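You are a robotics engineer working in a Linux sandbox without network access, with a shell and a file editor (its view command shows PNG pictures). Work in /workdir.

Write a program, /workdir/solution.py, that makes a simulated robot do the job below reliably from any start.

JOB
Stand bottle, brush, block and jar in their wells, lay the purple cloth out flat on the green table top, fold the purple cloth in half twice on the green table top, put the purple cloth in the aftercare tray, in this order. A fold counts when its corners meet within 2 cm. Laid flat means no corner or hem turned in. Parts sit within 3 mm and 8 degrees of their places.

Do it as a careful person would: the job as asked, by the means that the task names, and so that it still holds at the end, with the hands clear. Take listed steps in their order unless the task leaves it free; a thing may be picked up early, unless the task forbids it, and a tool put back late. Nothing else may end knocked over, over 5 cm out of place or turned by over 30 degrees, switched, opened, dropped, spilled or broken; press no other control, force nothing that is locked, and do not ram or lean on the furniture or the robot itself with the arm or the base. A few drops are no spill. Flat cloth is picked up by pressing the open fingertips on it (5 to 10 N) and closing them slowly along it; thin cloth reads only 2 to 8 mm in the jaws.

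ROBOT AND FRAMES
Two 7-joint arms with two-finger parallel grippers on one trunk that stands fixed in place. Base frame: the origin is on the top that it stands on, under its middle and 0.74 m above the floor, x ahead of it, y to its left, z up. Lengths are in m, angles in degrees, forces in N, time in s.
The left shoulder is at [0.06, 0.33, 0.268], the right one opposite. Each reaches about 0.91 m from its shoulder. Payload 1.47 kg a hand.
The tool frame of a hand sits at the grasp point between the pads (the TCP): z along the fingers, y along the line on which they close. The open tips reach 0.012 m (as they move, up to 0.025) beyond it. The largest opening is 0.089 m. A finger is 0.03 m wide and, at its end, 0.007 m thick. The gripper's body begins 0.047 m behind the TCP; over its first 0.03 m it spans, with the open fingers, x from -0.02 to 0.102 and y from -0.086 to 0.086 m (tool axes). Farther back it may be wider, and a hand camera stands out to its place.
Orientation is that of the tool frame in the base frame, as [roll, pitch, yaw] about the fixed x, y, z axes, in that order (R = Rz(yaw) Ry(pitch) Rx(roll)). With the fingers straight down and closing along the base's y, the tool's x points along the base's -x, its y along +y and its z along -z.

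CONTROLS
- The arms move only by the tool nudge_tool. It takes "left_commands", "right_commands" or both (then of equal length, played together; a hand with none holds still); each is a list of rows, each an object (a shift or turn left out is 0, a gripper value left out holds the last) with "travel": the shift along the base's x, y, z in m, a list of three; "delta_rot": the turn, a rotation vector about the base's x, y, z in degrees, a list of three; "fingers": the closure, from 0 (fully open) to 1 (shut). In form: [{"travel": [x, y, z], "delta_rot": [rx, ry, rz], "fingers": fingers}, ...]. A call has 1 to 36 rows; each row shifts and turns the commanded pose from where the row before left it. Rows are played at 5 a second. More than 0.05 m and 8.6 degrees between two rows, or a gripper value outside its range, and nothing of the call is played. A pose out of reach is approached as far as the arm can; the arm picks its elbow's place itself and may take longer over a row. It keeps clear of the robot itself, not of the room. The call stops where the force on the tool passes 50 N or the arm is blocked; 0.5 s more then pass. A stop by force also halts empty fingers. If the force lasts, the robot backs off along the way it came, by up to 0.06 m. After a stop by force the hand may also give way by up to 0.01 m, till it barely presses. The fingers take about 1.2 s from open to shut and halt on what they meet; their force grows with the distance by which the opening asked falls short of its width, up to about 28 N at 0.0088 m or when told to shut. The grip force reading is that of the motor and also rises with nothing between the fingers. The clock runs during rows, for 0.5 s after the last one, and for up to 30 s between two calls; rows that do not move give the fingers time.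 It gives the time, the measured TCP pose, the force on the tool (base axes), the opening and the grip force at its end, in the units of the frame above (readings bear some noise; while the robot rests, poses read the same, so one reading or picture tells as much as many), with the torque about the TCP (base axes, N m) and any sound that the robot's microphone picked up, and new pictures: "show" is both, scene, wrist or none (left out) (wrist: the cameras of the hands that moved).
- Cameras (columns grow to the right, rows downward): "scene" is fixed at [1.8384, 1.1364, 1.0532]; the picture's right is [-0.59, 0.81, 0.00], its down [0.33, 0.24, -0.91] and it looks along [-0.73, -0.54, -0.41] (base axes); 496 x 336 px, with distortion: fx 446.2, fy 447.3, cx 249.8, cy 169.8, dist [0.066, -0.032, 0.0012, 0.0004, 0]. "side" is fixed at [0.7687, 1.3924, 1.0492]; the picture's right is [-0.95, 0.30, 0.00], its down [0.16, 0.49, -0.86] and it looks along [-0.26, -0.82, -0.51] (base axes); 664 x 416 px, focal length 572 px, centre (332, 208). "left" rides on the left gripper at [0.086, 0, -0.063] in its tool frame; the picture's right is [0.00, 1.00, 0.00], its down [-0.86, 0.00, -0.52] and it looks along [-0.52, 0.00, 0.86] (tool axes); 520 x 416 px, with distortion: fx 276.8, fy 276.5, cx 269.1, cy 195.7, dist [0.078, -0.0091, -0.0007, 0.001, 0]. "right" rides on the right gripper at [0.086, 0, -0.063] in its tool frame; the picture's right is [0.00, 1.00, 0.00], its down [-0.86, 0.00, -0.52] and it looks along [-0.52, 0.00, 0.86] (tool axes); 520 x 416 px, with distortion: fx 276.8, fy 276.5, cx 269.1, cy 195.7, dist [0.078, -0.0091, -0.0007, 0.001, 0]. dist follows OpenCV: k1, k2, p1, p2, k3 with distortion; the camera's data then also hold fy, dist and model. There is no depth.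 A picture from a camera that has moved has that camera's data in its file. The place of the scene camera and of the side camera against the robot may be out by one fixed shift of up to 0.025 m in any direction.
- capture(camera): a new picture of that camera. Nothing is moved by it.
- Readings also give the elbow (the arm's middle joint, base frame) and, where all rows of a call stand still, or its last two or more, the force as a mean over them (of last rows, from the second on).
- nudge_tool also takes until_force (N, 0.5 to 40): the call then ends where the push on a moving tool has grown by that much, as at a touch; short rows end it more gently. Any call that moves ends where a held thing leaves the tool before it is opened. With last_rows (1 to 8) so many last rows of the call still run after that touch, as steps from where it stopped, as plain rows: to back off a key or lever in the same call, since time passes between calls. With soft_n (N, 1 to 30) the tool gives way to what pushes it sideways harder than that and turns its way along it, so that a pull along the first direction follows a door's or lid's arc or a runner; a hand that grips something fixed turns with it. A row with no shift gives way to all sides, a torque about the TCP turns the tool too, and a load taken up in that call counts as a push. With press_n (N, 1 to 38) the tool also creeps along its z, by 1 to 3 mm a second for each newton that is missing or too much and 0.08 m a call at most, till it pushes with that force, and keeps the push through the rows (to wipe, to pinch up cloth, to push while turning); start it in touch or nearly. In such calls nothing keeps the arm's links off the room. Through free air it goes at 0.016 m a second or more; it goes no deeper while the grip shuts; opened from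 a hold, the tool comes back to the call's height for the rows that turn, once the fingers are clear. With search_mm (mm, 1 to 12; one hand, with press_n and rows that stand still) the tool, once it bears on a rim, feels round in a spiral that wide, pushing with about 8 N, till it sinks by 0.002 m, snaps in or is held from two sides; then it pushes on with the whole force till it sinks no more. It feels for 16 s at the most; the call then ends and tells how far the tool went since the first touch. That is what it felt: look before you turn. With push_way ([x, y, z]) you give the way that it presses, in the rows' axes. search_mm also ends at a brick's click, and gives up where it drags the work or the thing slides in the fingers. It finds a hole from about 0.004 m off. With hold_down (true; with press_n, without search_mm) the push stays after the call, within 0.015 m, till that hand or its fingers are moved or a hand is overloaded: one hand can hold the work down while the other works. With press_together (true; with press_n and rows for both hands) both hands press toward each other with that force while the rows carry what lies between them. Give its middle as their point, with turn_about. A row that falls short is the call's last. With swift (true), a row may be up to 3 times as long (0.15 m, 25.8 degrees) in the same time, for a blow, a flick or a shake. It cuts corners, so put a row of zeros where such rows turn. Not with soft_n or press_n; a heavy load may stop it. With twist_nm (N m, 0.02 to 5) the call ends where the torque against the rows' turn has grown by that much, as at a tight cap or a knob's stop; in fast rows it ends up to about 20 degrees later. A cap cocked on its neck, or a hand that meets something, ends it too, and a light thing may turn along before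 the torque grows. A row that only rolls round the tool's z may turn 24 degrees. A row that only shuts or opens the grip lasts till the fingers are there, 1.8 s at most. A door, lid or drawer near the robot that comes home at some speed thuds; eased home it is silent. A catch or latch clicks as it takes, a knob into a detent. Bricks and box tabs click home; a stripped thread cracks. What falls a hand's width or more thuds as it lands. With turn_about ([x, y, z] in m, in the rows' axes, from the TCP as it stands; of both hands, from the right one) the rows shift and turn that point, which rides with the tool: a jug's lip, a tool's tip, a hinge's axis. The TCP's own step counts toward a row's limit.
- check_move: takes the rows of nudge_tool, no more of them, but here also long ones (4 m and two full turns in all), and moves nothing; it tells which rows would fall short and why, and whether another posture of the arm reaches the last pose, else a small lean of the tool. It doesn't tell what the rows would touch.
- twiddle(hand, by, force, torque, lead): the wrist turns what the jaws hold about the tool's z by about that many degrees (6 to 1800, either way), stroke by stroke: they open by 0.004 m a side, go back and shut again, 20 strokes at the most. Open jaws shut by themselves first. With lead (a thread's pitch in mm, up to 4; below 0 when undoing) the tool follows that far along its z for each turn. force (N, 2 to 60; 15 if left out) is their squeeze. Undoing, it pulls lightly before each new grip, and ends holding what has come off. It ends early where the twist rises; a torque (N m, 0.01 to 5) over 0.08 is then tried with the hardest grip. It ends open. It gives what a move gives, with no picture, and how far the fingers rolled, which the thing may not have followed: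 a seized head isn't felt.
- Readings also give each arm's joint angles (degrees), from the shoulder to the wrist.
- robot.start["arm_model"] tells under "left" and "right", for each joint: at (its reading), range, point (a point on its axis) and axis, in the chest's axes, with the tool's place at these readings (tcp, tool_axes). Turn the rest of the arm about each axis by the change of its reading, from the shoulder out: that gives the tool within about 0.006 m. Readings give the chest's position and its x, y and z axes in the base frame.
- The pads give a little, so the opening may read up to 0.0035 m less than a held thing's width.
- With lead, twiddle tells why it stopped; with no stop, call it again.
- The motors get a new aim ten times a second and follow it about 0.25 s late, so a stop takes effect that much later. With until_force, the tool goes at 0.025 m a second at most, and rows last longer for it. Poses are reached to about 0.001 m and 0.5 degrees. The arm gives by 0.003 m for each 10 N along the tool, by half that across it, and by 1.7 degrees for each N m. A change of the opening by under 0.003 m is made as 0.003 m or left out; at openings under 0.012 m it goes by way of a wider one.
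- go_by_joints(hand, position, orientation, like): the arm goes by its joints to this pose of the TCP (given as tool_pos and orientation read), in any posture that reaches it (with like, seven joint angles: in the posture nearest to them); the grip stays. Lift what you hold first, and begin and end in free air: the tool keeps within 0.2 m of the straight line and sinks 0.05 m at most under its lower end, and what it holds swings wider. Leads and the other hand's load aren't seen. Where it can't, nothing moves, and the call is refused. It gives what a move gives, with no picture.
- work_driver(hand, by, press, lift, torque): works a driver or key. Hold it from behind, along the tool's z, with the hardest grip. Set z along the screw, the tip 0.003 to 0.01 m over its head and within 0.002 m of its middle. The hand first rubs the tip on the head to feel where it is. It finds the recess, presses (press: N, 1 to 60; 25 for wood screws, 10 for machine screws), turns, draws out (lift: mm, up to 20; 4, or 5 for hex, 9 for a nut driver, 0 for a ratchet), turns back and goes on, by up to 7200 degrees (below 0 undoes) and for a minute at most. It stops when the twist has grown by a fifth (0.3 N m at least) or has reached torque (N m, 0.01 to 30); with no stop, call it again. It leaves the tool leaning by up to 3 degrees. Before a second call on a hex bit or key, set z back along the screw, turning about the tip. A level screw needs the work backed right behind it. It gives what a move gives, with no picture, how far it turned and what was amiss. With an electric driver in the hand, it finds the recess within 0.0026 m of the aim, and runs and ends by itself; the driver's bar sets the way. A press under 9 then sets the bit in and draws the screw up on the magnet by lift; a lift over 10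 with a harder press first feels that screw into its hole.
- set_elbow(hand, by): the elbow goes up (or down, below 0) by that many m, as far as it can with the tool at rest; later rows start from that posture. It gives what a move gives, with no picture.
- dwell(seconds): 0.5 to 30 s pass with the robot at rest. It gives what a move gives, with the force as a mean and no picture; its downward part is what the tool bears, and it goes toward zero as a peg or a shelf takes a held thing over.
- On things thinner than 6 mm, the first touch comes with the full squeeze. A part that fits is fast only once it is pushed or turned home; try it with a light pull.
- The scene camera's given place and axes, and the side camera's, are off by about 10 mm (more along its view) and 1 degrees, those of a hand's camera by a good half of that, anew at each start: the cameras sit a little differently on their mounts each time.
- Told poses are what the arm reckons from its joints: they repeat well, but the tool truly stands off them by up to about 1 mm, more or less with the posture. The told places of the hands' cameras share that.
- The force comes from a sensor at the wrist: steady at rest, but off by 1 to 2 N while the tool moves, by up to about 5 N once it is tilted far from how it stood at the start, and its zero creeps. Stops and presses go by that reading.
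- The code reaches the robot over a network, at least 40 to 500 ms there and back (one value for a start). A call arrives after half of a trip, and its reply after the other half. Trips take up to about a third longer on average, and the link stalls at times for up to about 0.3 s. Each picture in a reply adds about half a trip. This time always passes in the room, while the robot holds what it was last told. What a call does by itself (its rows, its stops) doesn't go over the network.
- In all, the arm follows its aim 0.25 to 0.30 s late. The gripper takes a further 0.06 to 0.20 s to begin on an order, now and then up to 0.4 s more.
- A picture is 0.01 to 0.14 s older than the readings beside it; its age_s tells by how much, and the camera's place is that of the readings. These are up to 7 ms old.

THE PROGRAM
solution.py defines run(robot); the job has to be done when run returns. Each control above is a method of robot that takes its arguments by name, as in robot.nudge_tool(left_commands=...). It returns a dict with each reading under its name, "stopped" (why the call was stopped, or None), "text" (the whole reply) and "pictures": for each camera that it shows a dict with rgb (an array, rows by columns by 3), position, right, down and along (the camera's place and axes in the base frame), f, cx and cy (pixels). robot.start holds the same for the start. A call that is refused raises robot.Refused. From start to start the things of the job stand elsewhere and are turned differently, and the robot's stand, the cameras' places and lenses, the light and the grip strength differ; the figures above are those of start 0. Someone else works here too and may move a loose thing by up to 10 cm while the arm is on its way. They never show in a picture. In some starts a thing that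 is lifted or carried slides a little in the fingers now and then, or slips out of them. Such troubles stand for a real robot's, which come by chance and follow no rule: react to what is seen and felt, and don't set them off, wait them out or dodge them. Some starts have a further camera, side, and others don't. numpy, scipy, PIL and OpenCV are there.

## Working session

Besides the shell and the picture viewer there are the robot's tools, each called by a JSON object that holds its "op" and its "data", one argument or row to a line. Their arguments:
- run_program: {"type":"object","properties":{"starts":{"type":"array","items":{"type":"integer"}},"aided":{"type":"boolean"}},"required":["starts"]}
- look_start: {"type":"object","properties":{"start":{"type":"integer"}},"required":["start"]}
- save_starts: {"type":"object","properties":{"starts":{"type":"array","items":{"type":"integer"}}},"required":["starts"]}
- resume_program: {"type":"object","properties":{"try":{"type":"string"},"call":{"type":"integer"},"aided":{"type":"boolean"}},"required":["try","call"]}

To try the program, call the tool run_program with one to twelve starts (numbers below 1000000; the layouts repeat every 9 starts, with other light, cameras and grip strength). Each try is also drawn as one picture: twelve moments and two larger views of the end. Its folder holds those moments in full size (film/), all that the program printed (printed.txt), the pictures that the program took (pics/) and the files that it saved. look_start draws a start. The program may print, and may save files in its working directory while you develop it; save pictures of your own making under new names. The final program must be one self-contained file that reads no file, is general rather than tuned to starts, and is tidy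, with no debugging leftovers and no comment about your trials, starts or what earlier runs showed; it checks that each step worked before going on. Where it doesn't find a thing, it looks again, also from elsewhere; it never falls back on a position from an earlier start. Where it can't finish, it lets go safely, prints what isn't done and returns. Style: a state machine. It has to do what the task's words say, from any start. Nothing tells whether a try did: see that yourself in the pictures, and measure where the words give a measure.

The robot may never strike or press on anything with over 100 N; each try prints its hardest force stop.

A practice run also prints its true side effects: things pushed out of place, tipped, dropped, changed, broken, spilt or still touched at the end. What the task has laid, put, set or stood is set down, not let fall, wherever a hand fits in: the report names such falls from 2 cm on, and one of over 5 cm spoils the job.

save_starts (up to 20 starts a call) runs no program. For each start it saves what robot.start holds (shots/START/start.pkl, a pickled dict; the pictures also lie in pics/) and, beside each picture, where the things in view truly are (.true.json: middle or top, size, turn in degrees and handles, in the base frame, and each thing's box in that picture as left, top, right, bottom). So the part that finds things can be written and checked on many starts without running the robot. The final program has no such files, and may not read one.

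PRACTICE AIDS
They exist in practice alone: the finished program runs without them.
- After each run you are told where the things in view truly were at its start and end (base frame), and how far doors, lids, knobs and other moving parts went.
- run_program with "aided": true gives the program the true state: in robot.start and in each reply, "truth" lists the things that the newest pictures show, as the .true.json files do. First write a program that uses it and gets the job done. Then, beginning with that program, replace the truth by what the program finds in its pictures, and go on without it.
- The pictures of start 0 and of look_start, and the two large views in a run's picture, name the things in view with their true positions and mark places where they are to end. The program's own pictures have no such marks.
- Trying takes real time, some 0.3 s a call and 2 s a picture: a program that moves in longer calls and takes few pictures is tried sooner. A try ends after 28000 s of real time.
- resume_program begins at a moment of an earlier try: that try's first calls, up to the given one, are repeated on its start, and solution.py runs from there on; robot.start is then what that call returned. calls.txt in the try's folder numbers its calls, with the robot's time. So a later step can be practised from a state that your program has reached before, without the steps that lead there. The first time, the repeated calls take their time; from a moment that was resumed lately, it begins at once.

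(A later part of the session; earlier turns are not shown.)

View /workdir/tmp/m.png

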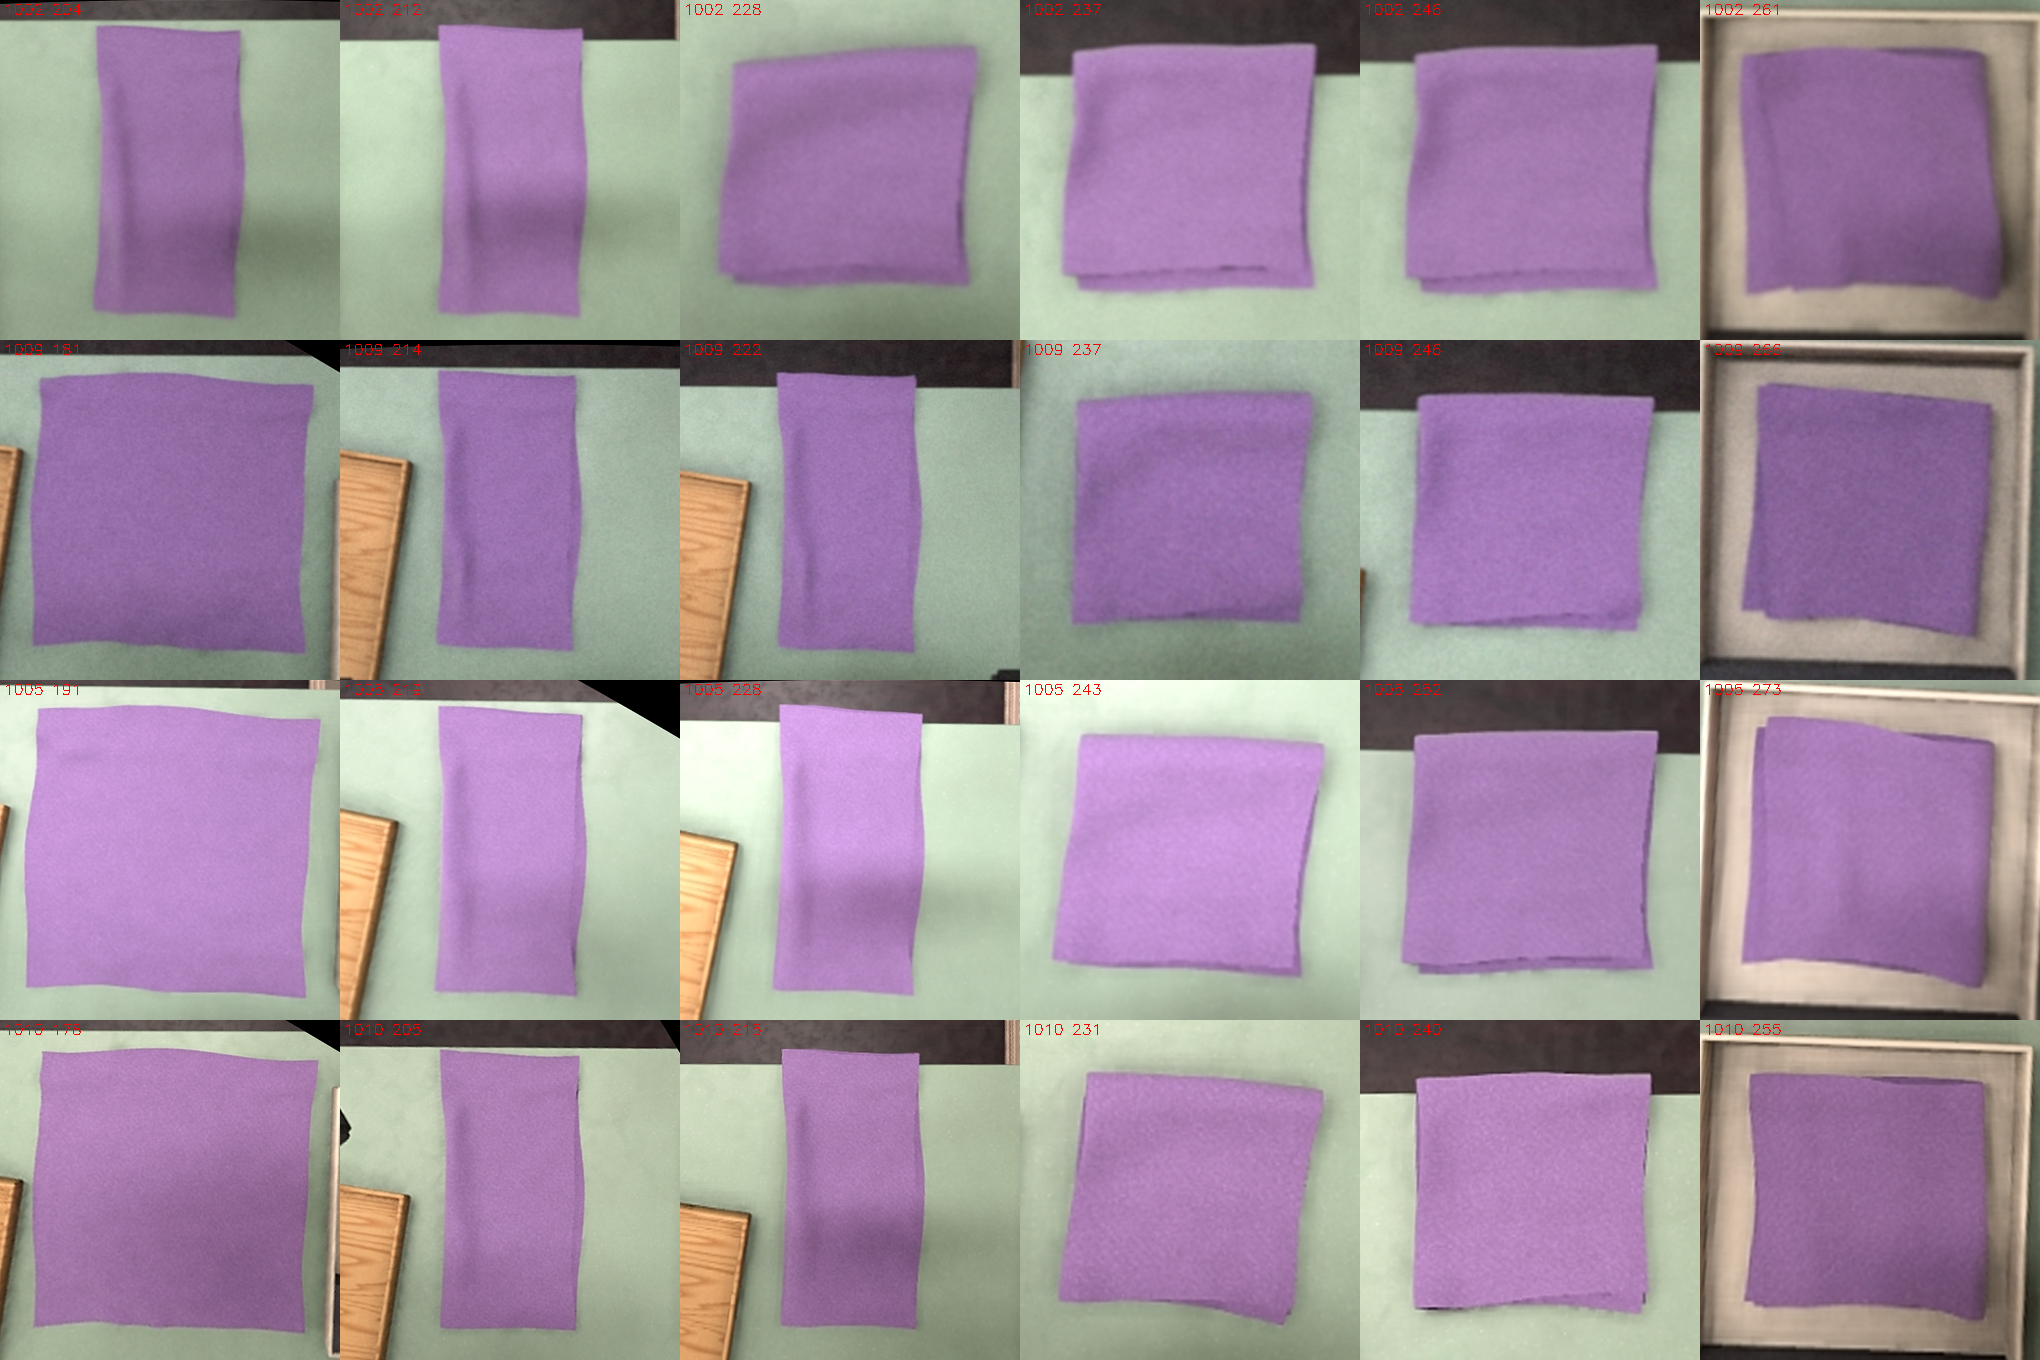

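```bash
cd /workdir; cat dev/st.py; python3 dev/st.py 099 108 112 114
```

```text
# st.py RUN... : corner offsets (mm) after fold 1, fold 2 and in the tray; order near-bottom, near-top, far-bottom, far-top
import sys,glob,numpy as np
np.set_printoptions(linewidth=200,precision=1,suppress=True)
A=[]
for run in sys.argv[1:]:
  for r in sorted(glob.glob('/workdir/runs/%s_*'%run)):
    last=None;S={}
    txt=open(r+'/log.txt').read()
    if 'FAULT FOLD' in txt or 'FAULT LAY' in txt: continue
    for l in txt.split('\n'):
        if l.startswith('> TRUE cloth [['): last=np.array(eval(l[l.index('[['):l.index(']]')+2]),float)
        elif l.startswith('STATE') and last is not None: S[l.split()[1]]=last
    if not all(k in S for k in('FOLD_ONCE','FOLD_TWICE','STOW_CLOTH','FINISH')): continue
    F=S['FOLD_ONCE'];m=F.mean(0)
    pick=lambda sx,sy:int(np.argmax((F-m)@[sx,sy,0]))
    o=[pick(-1,-1),pick(-1,1),pick(1,-1),pick(1,1)]
    s,p,t=(S[k][o] for k in('FOLD_TWICE','STOW_CLOTH','FINISH'))
    tt=(t-t[0])[:,[1,0,2]]*(-1,1,1)
    sp=lambda c:np.linalg.norm(c[:,None]-c,axis=-1).max()
    f=lambda c:' '.join('%3d,%3d,%2d'%tuple(x) for x in c)
    print(r.split('/')[-1].ljust(13),'strip',f([s[1]-s[0],s[3]-s[2]]),'| pk',f((p-p[0])[1:]),'%2d'%sp(p),'| tray',f(tt[1:]),'%2d'%sp(t))
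    A.append(np.r_[s[1]-s[0],s[3]-s[2],(p-p[0])[1:].ravel(),tt[1:].ravel()])
A=np.array(A);print('median',np.median(A,0));print('sd    ',A.std(0))
099_start102  strip   2,  2,-4   3, -2,-4 | pk   1,  3,-2  -6,  7, 2   2,  4, 4  9 | tray   1,  4,-2  -4,  8, 2   4,  5, 3  9
099_start103  strip   5,  2,-3   4, -3,-5 | pk   7,  2,-2   3,  5, 2   9,  3, 4 10 | tray   6,  4,-3   1,  5, 1  12,  0, 2 12
099_start106  strip   4,  5,-5   3,  1,-6 | pk   4,  6,-3  -5,  3, 1   5,  0, 3 10 | tray   3,  5,-3  -3,  3, 1   6,  2, 3  9
099_start108  strip   2,  0,-2   0,  0,-3 | pk   3,  3,-2  -4, 10, 2   5,  7, 3 10 | tray   4,  2,-2  -4, 10, 2   4,  8, 3 12
099_start109  strip   2,  3,-4   2,  0,-6 | pk   5,  3,-3  -4,  8, 1   7,  5, 2 11 | tray   4,  3,-3  -3,  8, 2   6,  5, 2  9
099_start111  strip   1,  5,-3   3, -2,-4 | pk   2,  4,-2   2, -2, 1   7, -4, 3 10 | tray   2,  4,-2   0, -1, 1   6, -3, 3  9
099_start112  strip   2,  3,-2   1,  0,-3 | pk   2,  4,-2   5,  1, 2  12,  0, 5 13 | tray   1,  3,-2   8,  0, 2  16, -1, 4 16
099_start113  strip   1,  3,-3   4, -2,-5 | pk   2,  4,-2  -3,  7, 1   5,  3, 3  9 | tray   3,  3,-2  -4,  7, 1   5,  4, 3  9
099_start115  strip   5,  1,-5   4,  1,-6 | pk   7,  1,-3  -7,  4, 1   0,  3, 3 14 | tray   6,  3,-2  -3,  4, 2   6,  2, 3  9
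099_start116  strip   2,  2,-6   4, -1,-4 | pk   2,  3,-3   3,  2, 1   4, -1, 3  7 | tray   3,  3,-3  21,-11, 0  24,-16, 3 29
108_start119  strip  -4,  0,-5  -5,  5,-4 | pk  -5,  1,-2 -14, -2,-2   1,  0, 4 16 | tray  -3,  1,-1 -16, -1,-1   2,  3, 5 19
108_start124  strip   3,  2,-4   4,  0,-7 | pk   5,  4,-2  -7,  2, 1   3, -2, 4 12 | tray   0,  6,-2  -1,  2, 2  12, -2, 3 15
108_start125  strip   1,  6,-5   3, -1,-4 | pk   6,  5,-2  -3, -3, 2   6, -7, 3 13 | tray   4,  4,-2   0, -3, 2   9, -7, 3 13
112_start128  strip  -2,  4,-2   2, -2,-4 | pk   0,  5,-2  -2,  2, 1  10, -2, 5 14 | tray   2,  5,-2  -2,  1, 2  11, -7, 3 15
112_start129  strip   1,  4,-3   4, -1,-4 | pk   2,  5,-3  -6, 10, 1   2,  7, 3 11 | tray   3,  5,-2  -4, 10, 2   3,  6, 4 10
112_start130  strip   5,  0,-3   3,  1,-4 | pk   5,  3,-2  -7,  9, 2   3,  6, 3 14 | tray   4,  3,-2  -2,  9, 2   6,  5, 3  9
112_start131  strip   2,  3,-2   2, -2,-7 | pk   5,  3,-2  -1, -2, 1   9, -5, 4 11 | tray   3,  4,-2  -1, -1, 1   9, -4, 3 11
112_start132  strip   0,  2,-3   3, -3,-5 | pk   0,  2,-2  -3,  8, 1   2,  5, 3  8 | tray   0,  2,-2  -3,  8, 1   1,  5, 2  8
112_start133  strip   5,  2,-3   2,  4,-4 | pk   5,  2,-2  -2,  0, 1   3,  2, 4  7 | tray   5,  2,-2  -1,  0, 2   5,  2, 3  7
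112_start134  strip   2,  2,-2   3,  0,-5 | pk   5,  2,-2  -1,  5, 2   7,  2, 3  8 | tray   4,  2,-2  -2,  5, 2   5,  3, 3  7
112_start135  strip   0,  2,-2   3,  0,-5 | pk   2,  3,-2  -6,  1, 2   6, -3, 4 12 | tray   0,  3,-2  -5,  1, 2   5, -4, 3 11
112_start136  strip   3,  2,-5   4,  3,-5 | pk   4,  4,-3  -9,  4,-1  -1,  4, 3 13 | tray   2,  5,-3  -4,  3, 0   5,  4, 2  9
112_start137  strip  -5,  0,-2  -2,  7,-6 | pk  -5,  1,-1  -8,  7, 1   5,  8, 6 14 | tray  -4,  3,-1  -4,  9, 2  11,  7, 6 17
112_start138  strip   1,  4,-3   3, -2,-5 | pk   4,  4,-2  -3,  3, 2   7, -1, 3 10 | tray   3,  4,-2  -2,  3, 2   6,  0, 3  8
112_start139  strip   4,  2,-3   2,  1,-5 | pk   4,  4,-2  -8,  6, 2   0,  4, 4 12 | tray   3,  3,-2  -4,  7, 2   5,  5, 3  9
114_start140  strip   1,  1,-2   3, -1,-6 | pk   4,  2,-2  -5,  2, 2   7, -2, 3 12 | tray   3,  3,-2  -2,  2, 2   7, -1, 3  9
114_start142  strip   3,  3,-4   2,  1,-5 | pk   4,  5,-3  -8, 12, 1   0,  9, 3 14 | tray   2,  6,-3  -6, 10, 1   3,  8, 2 11
114_start143  strip   1,  4,-6   4,  0,-6 | pk   4,  5,-3  -5,  7, 0   4,  4, 3  9 | tray   3,  4,-3  -3,  7, 0   5,  4, 3  9
114_start144  strip   0,  1,-1   2, -1,-4 | pk   1,  2,-2  -2,  3, 3  10, -2, 4 13 | tray   5,  3,-2  -1,  3, 2  14, -5, 2 17
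114_start145  strip   2,  1,-6   2,  0,-5 | pk   3,  4,-3  -6,  4, 2   5, -1, 3 12 | tray   3,  4,-3  -3,  4, 2   5,  1, 3  8
114_start146  strip   1,  4,-3   2, -1,-6 | pk   3,  4,-2  -2, -3, 2   9, -7, 3 13 | tray   2,  4,-2  -2, -3, 2   8, -5, 3 11
114_start147  strip   0,  4,-3   2, -1,-6 | pk   2,  3,-2  -2,  5, 2   6,  2, 3  8 | tray   5,  2,-2  -2,  5, 2   6,  3, 3  8
114_start148  strip   0,  5,-2   0,  1,-2 | pk   4,  5,-3  -4,  6, 1   7,  3, 5 12 | tray   4,  4,-2  -2,  6, 2   7,  2, 4 10
114_start149  strip   3,  0,-2   3,  1,-4 | pk   3,  1,-2  -1, -1, 1   5, -3, 3  6 | tray   2,  2,-2  -2, -1, 1   4, -2, 3  6
114_start150  strip   0,  4,-3   3, -2,-6 | pk   3,  5,-2  -3,  1, 2   7, -3, 3 10 | tray   0,  6,-2  -2,  1, 2   7, -2, 3 11
114_start151  strip   3,  3,-4   4, -1,-6 | pk   4,  3,-3  -6,  5, 1   2,  2, 3 10 | tray   3,  5,-2  -4,  6, 2   4,  4, 3  8
114_start152  strip   3, -1,-6   3,  1,-4 | pk   2,  2,-3  -9,  8, 0  -1,  5, 3 12 | tray   1,  3,-3  -5,  9, 1   3,  7, 3 10
median [ 2.  2. -3.  3.  0. -5.  3.  3. -2. -4.  4.  1.  5.  2.  3.  3.  3. -2. -2.  4.  2.  6.  2.  3.]
sd     [2.2 1.7 1.4 1.8 2.1 1.1 2.5 1.3 0.5 3.7 3.9 0.9 3.2 4.  0.8 2.1 1.2 0.5 5.  4.5 0.8 4.3 5.  0.8]
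```

```bash
cd /workdir; cat dev/prep.py; sed -n 1,6p dev/trace.py; sed -n 29,80p dev/trace.py; diff <(grep -A18 "^def stowing_way" runs/099_start116/solution.py) <(grep -A18 "^def stowing_way" solution.py); grep "OVERHANG =" runs/099_start116/solution.py; grep -h "scooped" runs/114_*/log.txt runs/099_start116/log.txt | awk 'NF==3' | tr '\n' ' '
```

```text
# prep.py RUN.. : what a resumed job needs (camera mounts, tints, trays) -> tmp/prep_START.pkl
exec(open('/workdir/dev/data.py').read())
for run in sys.argv[1:]:
    V=views_of(run,only=set(range(24)));out={}
    for hand,thing in (('left',WoodenTray),('right',Tray)):
        S=[v for v in V if v.hand==hand and v.tag=='SURVEY'][:2]
        p=calibrate_on(S,thing);out[hand]=(S[0].camera.mount,S[0].camera.tint,p.p,p.R,S[0].camera.seat.p,S[0].camera.seat.R)
    pickle.dump(out,open('/workdir/tmp/prep_%s.pkl'%run.split('start')[1],'wb'))
# dev wrapper: logs states, prints and calls into log.txt
import builtins,traceback
np.set_printoptions(precision=4,suppress=True,linewidth=200)
def print(*a,**k): log('>',*a)
_step=Job.step
def step(self,state):
LOGGED=[]
def run(robot):
    try: LOGGED.append(Logged(robot));j=Job(LOGGED[0]);j.steps_done=PAR.get('folds',-1)+1;j.run()
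    except Exception: log(traceback.format_exc())
_play=Rig.play
def play(self,rows,**o):
    r=_play(self,rows,**o)
    if self.robot.tag in PAR.get('film',()) and min(self.pose(h).p[2] for h in rows)<PAR.get('filmz',0.1):
        for h in rows: self.robot.capture(camera=h)
        c=self.robot.truth and tr_get(self.robot.truth,'purple cloth')
        if c: log('  corners',(np.array(c['own_corners'])*1000).round().astype(int).tolist())
    return r
Rig.play=play
def run(robot):
    try:
        LOGGED.append(Logged(robot));j=Job(LOGGED[0]);j.steps_done=PAR.get('folds',-1)+1
        if 'begin' not in PAR: return j.run()
        d=pickle.load(open('/workdir/tmp/prep_%s.pkl'%__import__('re').search(r'start(\d+)',__import__('os').getcwd())[1],'rb'))
        for h in HANDS: j.rig.cameras[h].mount,j.rig.cameras[h].tint=d[h][:2];j.rig.cameras[h].seat=Pose(*d[h][4:])
        j.scene.board=Pose(*d['left'][2:4]);j.scene.tray=Pose(*d['right'][2:4]);j.scene.edge=0.544
        T=LOGGED[0].truth or []
        j.scene.tray=tr_pose(T,'aftercare tray') or j.scene.tray;j.scene.board=tr_pose(T,'wooden tray') or j.scene.board
        if 'PART' not in PAR['begin']: j.scene.seated=set(PARTS);j.expected=np.array(PAR.get('at',(0.36,-0.11,0)))
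        state=State[PAR['begin']]
        while state is not State.DONE: state=j.step(state)
    except Exception: log(traceback.format_exc())
1c1
< def stowing_way(crease, edge, tray):
---
> def stowing_way(cloth, edge, tray):
7c7
<         return tray.apply((Tray.compartment_x + 0.005, y, z))
---
>         return tray.apply((Tray.compartment_x + 0.002, y, z))
9c9,11
<     brink, end = np.array([edge, crease[1], 0]), bearing(tray.R[:, 0]) - 90
---
>     crease = cloth.far_side.p
>     brink = np.array([edge, crease[1], 0])
>     end = bearing(tray.R[:, 0]) - 90 - bearing(crease - cloth.corners[[0, 3]].mean(0))
18,19d19
< 
< # ---------------------------------------------------------------- what stands where
STRIP_OVERHANG, PACKET_OVERHANG = 0.014, 0.010
> scooped [0.0041] > scooped [0.004] > scooped [0.0038] > scooped [0.0036] > scooped [0.0041] > scooped [0.0041] > scooped [0.0044] > scooped [0.004] > scooped [0.0043] > scooped [0.004] > scooped [0.004] > scooped [0.0039] > scooped [0.0045] 
```

```bash
cd /workdir; wc -l src/*.py solution.py; cmp solution.py tmp/final_v1.py && echo same; cat src/i_fold.py
```

```text
   141 src/a_head.py
   205 src/b_arm.py
   362 src/c_rig.py
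   129 src/d_view.py
   231 src/e_shapes.py
   231 src/f_things.py
   181 src/g_plan.py
   127 src/h_cloth.py
   214 src/i_fold.py
   148 src/l_scene.py
   457 src/m_job.py
  2414 solution.py
  4840 total
same
# ---------------------------------------------------------------- ways of the hands with the cloth

EDGE_PINCH, HEM_PINCH = 0.028, 0.036
MOST_SHIFT = 0.04  # of the wooden tray, to make room
FOLD_SKEW = 0.5  # lets the lower layer reach farther, by what the outside of the second fold takes up


def tips_at(point, R):
    """The pose that puts the shut fingertips at the point."""
    return Pose(np.asarray(point, float) - TIP * R[:, 2], R)


def bar_paths(bars, first, yaws):
    """Each hand's poses at the ends of a bar, given as rows of (middle, bearing, roll, length).

    The hand `first` has the end from which the bearing runs; the roll points the fingers to its right.
    """
    second = HANDS[1 - HANDS.index(first)]
    return {hand: [tips_at(middle + end * length / 2 * heading(angle),
                           turn(heading(angle), -roll) @ hand_axes(angle + yaw))
                   for middle, angle, roll, length in bars]
            for hand, end, yaw in zip((first, second), (-1, 1), yaws)}


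def ways_to_hold(bars, firsts=("left",)):
    """The paths for a bar, with each hand's camera facing either way along it."""
    return (bar_paths(bars, first, yaws) for first in firsts for yaws in ((180, 180), (0, 180), (180, 0), (0, 0)))


def flat_spot(obstacles, edge):
    """Where the cloth can be swept out with the most room at its sides, and that room."""
    half = CLOTH_SIDE / 2
    border = block_points(np.linspace(-half - 0.05, half, 34), (-half, half), (0.012,))
    y, yaw = block_points(np.arange(-0.22, -0.03, 0.003), range(-12, 13, 2), (0,)).T[:2]
    axes = turn(UP, yaw[:, None])
    middles = np.c_[edge - 0.018 - half * np.abs(axes[:, 0, :2]).sum(1), y, 0 * y]
    points = middles[:, None] + border @ axes.transpose(0, 2, 1)
    room = np.min([box.distance(points).min(1) for box in obstacles], 0)
    best = (np.minimum(room, 0.035) - 0.0007 * np.abs(yaw) - 0.05 * np.abs(y + 0.13)).argmax()
    return Pose(middles[best], axes[best]), room[best]


def easing_push(board, tray, edge):
    """Where along the wooden tray's right side to push and how far, for the most room from the least shift."""
    def merit(push):
        along, depth = push
        shift = depth * WoodenTray.stance ** 2 / (WoodenTray.stance ** 2 + along ** 2)
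        pushed = board.nudged(np.array([0, shift, 0, 0, 0, np.degrees(shift * along) / WoodenTray.stance ** 2]))
        room = flat_spot([Box(pushed, WoodenTray.size), Box(tray, Tray.size)], edge)[1]
        return min(room, 0.021) - 0.1 * shift - (shift > MOST_SHIFT)

    return max(itertools.product(np.linspace(-0.135, 0.135, 5), np.arange(0.012, 0.07, 0.005)), key=merit)


def drawing_way(cloth, spot, scene):
    """From a pinch near the middle of the cloth's right edge, off any rim, across the spot to the aftercare tray."""
    R, middle = hand_axes(180), cloth.middle[0] - 0.012
    others = [box for box in scene.obstacles() if box.pose is not scene.board]

    def pinch_at(x, inset):
        edge = cloth.outline[np.abs(cloth.outline[:, 0] - x) < 0.015]
        return np.array([x, edge[edge[:, 1] < edge[:, 1].mean(), 1].max() + inset + EDGE_PINCH / 2, 0])

    def room(point):
        pads = point + block_points((-0.015, 0.015), np.linspace(-1, 1, 5) * (EDGE_PINCH / 2 + 0.008), (0,))
        beyond = (np.abs(scene.board.local(pads)[:, :2]) - np.array(WoodenTray.size[:2]) / 2).max(1)
        return min(np.abs(beyond + 0.005).min() - 0.005, hand_clearance([tips_at(point, R)], EDGE_PINCH, others), 0.008)

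    reach = min(0.06, 0.3 * np.ptp(cloth.outline[:, 0]))
    grips = [(dx, inset, pinch_at(middle + dx, inset))
             for dx in np.linspace(-reach, reach, 25) for inset in (0.008, 0.02, 0.035, 0.05, 0.07)]
    _, grip = max(((min(room(p), 2 * room(p)) - 0.1 * abs(dx) - 0.3 * inset, p) for dx, inset, p in grips), key=rating)
    x = spot.p[0] + grip[0] - middle - 0.004
    end = np.array([x, scene.tray.apply((x - scene.tray.p[0], 0.097, 0))[1] + 0.05, 0.004])
    farthest = np.array([x, max(end[1] - 0.022, spot.p[1] - 0.13), 0.008])
    end[1] = max(end[1], farthest[1])
    print('draw', grip, room(grip), end)
    return [tips_at(p, R) for p in (grip + 0.035 * UP, grip + 0.05 * UP, at_height(0.4 * end + 0.6 * grip, 0.06),
                                    farthest + (0, 0.06, 0.032), farthest, end)]


def pinches_at(cloth, a, b, inset):
    """Where to pinch the cloth near the ends of the hem a-b."""
    along = unit(b - a)
    inward = (inset + HEM_PINCH / 2) * np.cross(along, UP)
    return [cloth.onto(corner + inward + end * (0.009 + inset / 2) * along) for corner, end in ((a, 1), (b, -1))]


def laying_bars(a, b, turned_over, spot):
    """From pinches at a and b, up till the cloth hangs free, and out over the table's edge."""
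    middle, span, inward = (a + b) / 2, np.linalg.norm(b - a), np.cross(unit(b - a), UP)
    end = bearing(spot.R[:, 0]) - 90
    twist = wrap(bearing(b - a) - end + 180 * turned_over)
    pinch = [(middle + z * UP, end + twist, 0, span) for z in (0.15, 0.012)]
    lift = [(middle + 0.02 * inward + 0.05 * UP, end + twist, 0),
            (0.7 * spot.apply((0, 0, 0.2)) + 0.3 * at_height(middle, 0.2), end + 0.75 * twist, 0),
            (spot.apply((-0.02, 0, 0.28)), end + 0.2 * twist, 15)]
    sweep = [(-0.09, 0.28, 28), (-0.168, 0.248, 35), (-0.088, 0.219, 28), (-0.009, 0.183, 21), (0.062, 0.136, 14),
             (0.103, 0.101, 8), (0.132, 0.076, 3), (0.153, 0.056, 0), (0.167, 0.04, 0), (0.176, 0.025, 0),
             (0.182, 0.012, 0)]
    return pinch + [(*bar, span - 0.004) for bar in lift + [(spot.apply((u, 0, z)), end, roll) for u, z, roll in sweep]]


def shortened(path):
    """A sweep that starts as this one does, but ends well on the table."""
    return [pose.shifted((-0.25 * (pose.p[0] - path[0].p[0]), 0, 0)) for pose in path]


def laying_plans(cloth, facing, deeper, spot):
    """For each hem, the likeliest first, the ways to take it; turning the cloth over comes second."""
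    options = [(flaw + 0.02 * turned_over, a, b, turned_over)
               for flaw, a, b in cloth.hems(facing) for turned_over in (False, True)]
    return ([paths for inset in (0.004, 0.015)
             for paths in ways_to_hold(laying_bars(*pinches_at(cloth, a, b, inset + deeper), turned_over, spot))]
            for _, a, b, turned_over in sorted(options, key=rating))


def pulling_bars(cloth, spot, inset=0.0):
    """Fingertips stroke the near corners outward, press on them, and draw the cloth back to the spot.

    Where the near hem is not whole, they press on the nearest stretch of cloth that is wide enough.
    """
    def bars(near, down, hold, inner_span, span):
        start, end = bearing(near.R[:, 0]) - 90, bearing(spot.R[:, 0]) - 90
        span -= 2 * inset
        inner_span = min(inner_span, span)
        return [(near.apply(down + 0.15 * UP), start, 0, inner_span), (near.apply(down), start, 0, inner_span),
                (near.apply(hold), start, 0, span), (spot.apply(hold - (CLOTH_SIDE / 2, 0, 0)), end, 0, span + 0.002)]

    right, left = cloth.corners[[0, 3]]
    if abs(cloth.sides[3] - CLOTH_SIDE) < 0.025:
        near = Pose((right + left) / 2, turn(UP, bearing(left - right) - 90))
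        down, hold = block_points((0.035, 0.007), (0,), (0.004,))
        return bars(near, down, hold, CLOTH_SIDE - 0.085, CLOTH_SIDE - 0.024)
    near, across = cloth.near_side, np.linspace(-1, 1, 59) * (CLOTH_SIDE / 2 - 0.022)
    for depth in np.arange(0.014, 0.15, 0.01):
        covered = across[cloth.covers(near.apply(block_points((depth,), across, (0,)))) > 0.007]
        if len(covered) and np.ptp(covered) > 0.15:
            hold = np.array([depth, (covered[0] + covered[-1]) / 2, 0.012])
            return bars(near, hold + 0.01 * UP, hold, np.ptp(covered), np.ptp(covered))
    return None


def halving_bars(near, far, crease):
    """From a pinch at both ends of the cloth's middle line, up, and out toward the left to the crease's place."""
    middle, span = (near + far) / 2, np.linalg.norm(far - near) - 0.022
    start = bearing(far - near) + FOLD_SKEW
    lift = [(middle + z * UP, start, 0, span) for z in (0.15, 0.012, 0.15)]
    sweep = [(-0.215, 0.145, 12), (-0.215, 0.136, 20), (-0.135, 0.112, 24), (-0.07, 0.064, 25), (-0.032, 0.032, 25),
             (-0.012, 0.016, 25), (-0.004, 0.009, 25), (0, 0.005, 25)]
    return lift + [(crease + (0, y, z), 0, roll, span) for y, z, roll in sweep]


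SCOOP_ROLL = 32
STRIP_OVERHANG, PACKET_OVERHANG = 0.014, 0.010


def shift_to_edge(cloth, length, edge, overhang):
    """Where to press on the folded cloth and where to slide that place, unless its end overhangs as it should."""
    far = cloth.far_side
    if abs(far.p[0] - edge - overhang) < 0.0065 and abs(cloth.angle) < 5:
        return None
    goal = Pose(np.array([edge + overhang, far.p[1], 0]), np.eye(3))
    back = Pose(np.array([-0.036 if goal.p[0] > far.p[0] else 0.04 - length, 0, 0]), np.eye(3))
    return far @ back, goal @ back


def scoop_pose(point, axes, roll, opening):
    """The pose, rolled from those axes toward the table, that puts the far fingertip's inner edge at the point."""
    R = turn((0, 1, 0), roll) @ axes
    outward = R[:, 1] * np.sign(R[0, 1])
    return Pose(point - (tip_reach(opening) + 0.0015) * R[:, 2] - opening / 2 * outward, R)


def scoop_at(brink, axes, depth):
    """Poses that bring one finger up under cloth that overhangs the table's edge, and those in which they shut."""
    way = [(0.03, 0.17), (0.03, 0.02), (0.03, -0.031), (0.007, -0.031),
           (0.003, -0.004), (-0.001, 0.007), (-0.005, 0.009)]
    come = [scoop_pose(brink + (x, 0, z), axes, SCOOP_ROLL - 14 * (z > 0.1), MAX_OPENING) for x, z in way]
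    shut = [scoop_pose(brink + (-0.005 - (depth - 0.005) * share ** 2, 0, 0.009), axes, SCOOP_ROLL,
                       MAX_OPENING + share * (0.003 - MAX_OPENING)) for share in np.linspace(0, 1, 9)[1:]]
    return come, shut


def page_turn(hand, far, near, edge):
    """Poses that scoop up the hem at `far`, turn it over onto `near`, and come away; the hands lean apart."""
    axes, brink = hand_axes(270 if hand == "left" else 90, -13), np.array([edge, far[1], 0])
    held = brink + (-0.013, 0, 0.009)
    laid = near + (far[0] - edge + 0.024, 0, 0.017)
    bow = ((0.15, 0.035), (0.35, 0.072), (0.55, 0.083), (0.79, 0.074), (0.9, 0.045), (0.968, 0.018), (1, 0))
    arc = [scoop_pose(held + share * (laid - held) + z * UP, axes,
                      SCOOP_ROLL - (SCOOP_ROLL + 5) * min(1, 1.4 * share), 0.003) for share, z in bow]
    away = [arc[-1].shifted((x, 0, z)) for x, z in ((-0.024, 0), (-0.024, 0.04), (0.06, 0.11))]
    return *scoop_at(brink, axes, 0.013), arc, away


def stowing_way(cloth, edge, tray):
    """Poses that scoop up the packet by its crease, swing it round to face the tray, and draw it over the rim."""
    def crease_at(point, angle, roll):
        return tips_at(point, turn(heading(angle + 90), roll) @ hand_axes(angle + 90))

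    def compartment(y, z):
        return tray.apply((Tray.compartment_x + 0.002, y, z))

    crease = cloth.far_side.p
    brink = np.array([edge, crease[1], 0])
    end = bearing(tray.R[:, 0]) - 90 - bearing(crease - cloth.corners[[0, 3]].mean(0))
    middle = crease - (0.07, 0, 0)
    pivot = [crease_at(middle + share ** 2 * (compartment(0.24, 0) - middle) + 0.05 * heading(share * end)
                       + (0.03 * np.sin(np.pi * share), 0, 0.02), share * end, SCOOP_ROLL * (1 - share / 2))
             for share in (0.25, 0.5, 0.75, 1)]
    bow = ((0.13, 0.045, 16), (0.03, 0.05, 10), (-0.03, 0.035, 2), (crease[0] - edge - 0.062, 0.018, 0))
    over = [crease_at(compartment(y, z), end, roll) for y, z, roll in bow]
    return *scoop_at(brink, hand_axes(90), 0.008), pivot + over, [over[-1].raised(0.1)]
```

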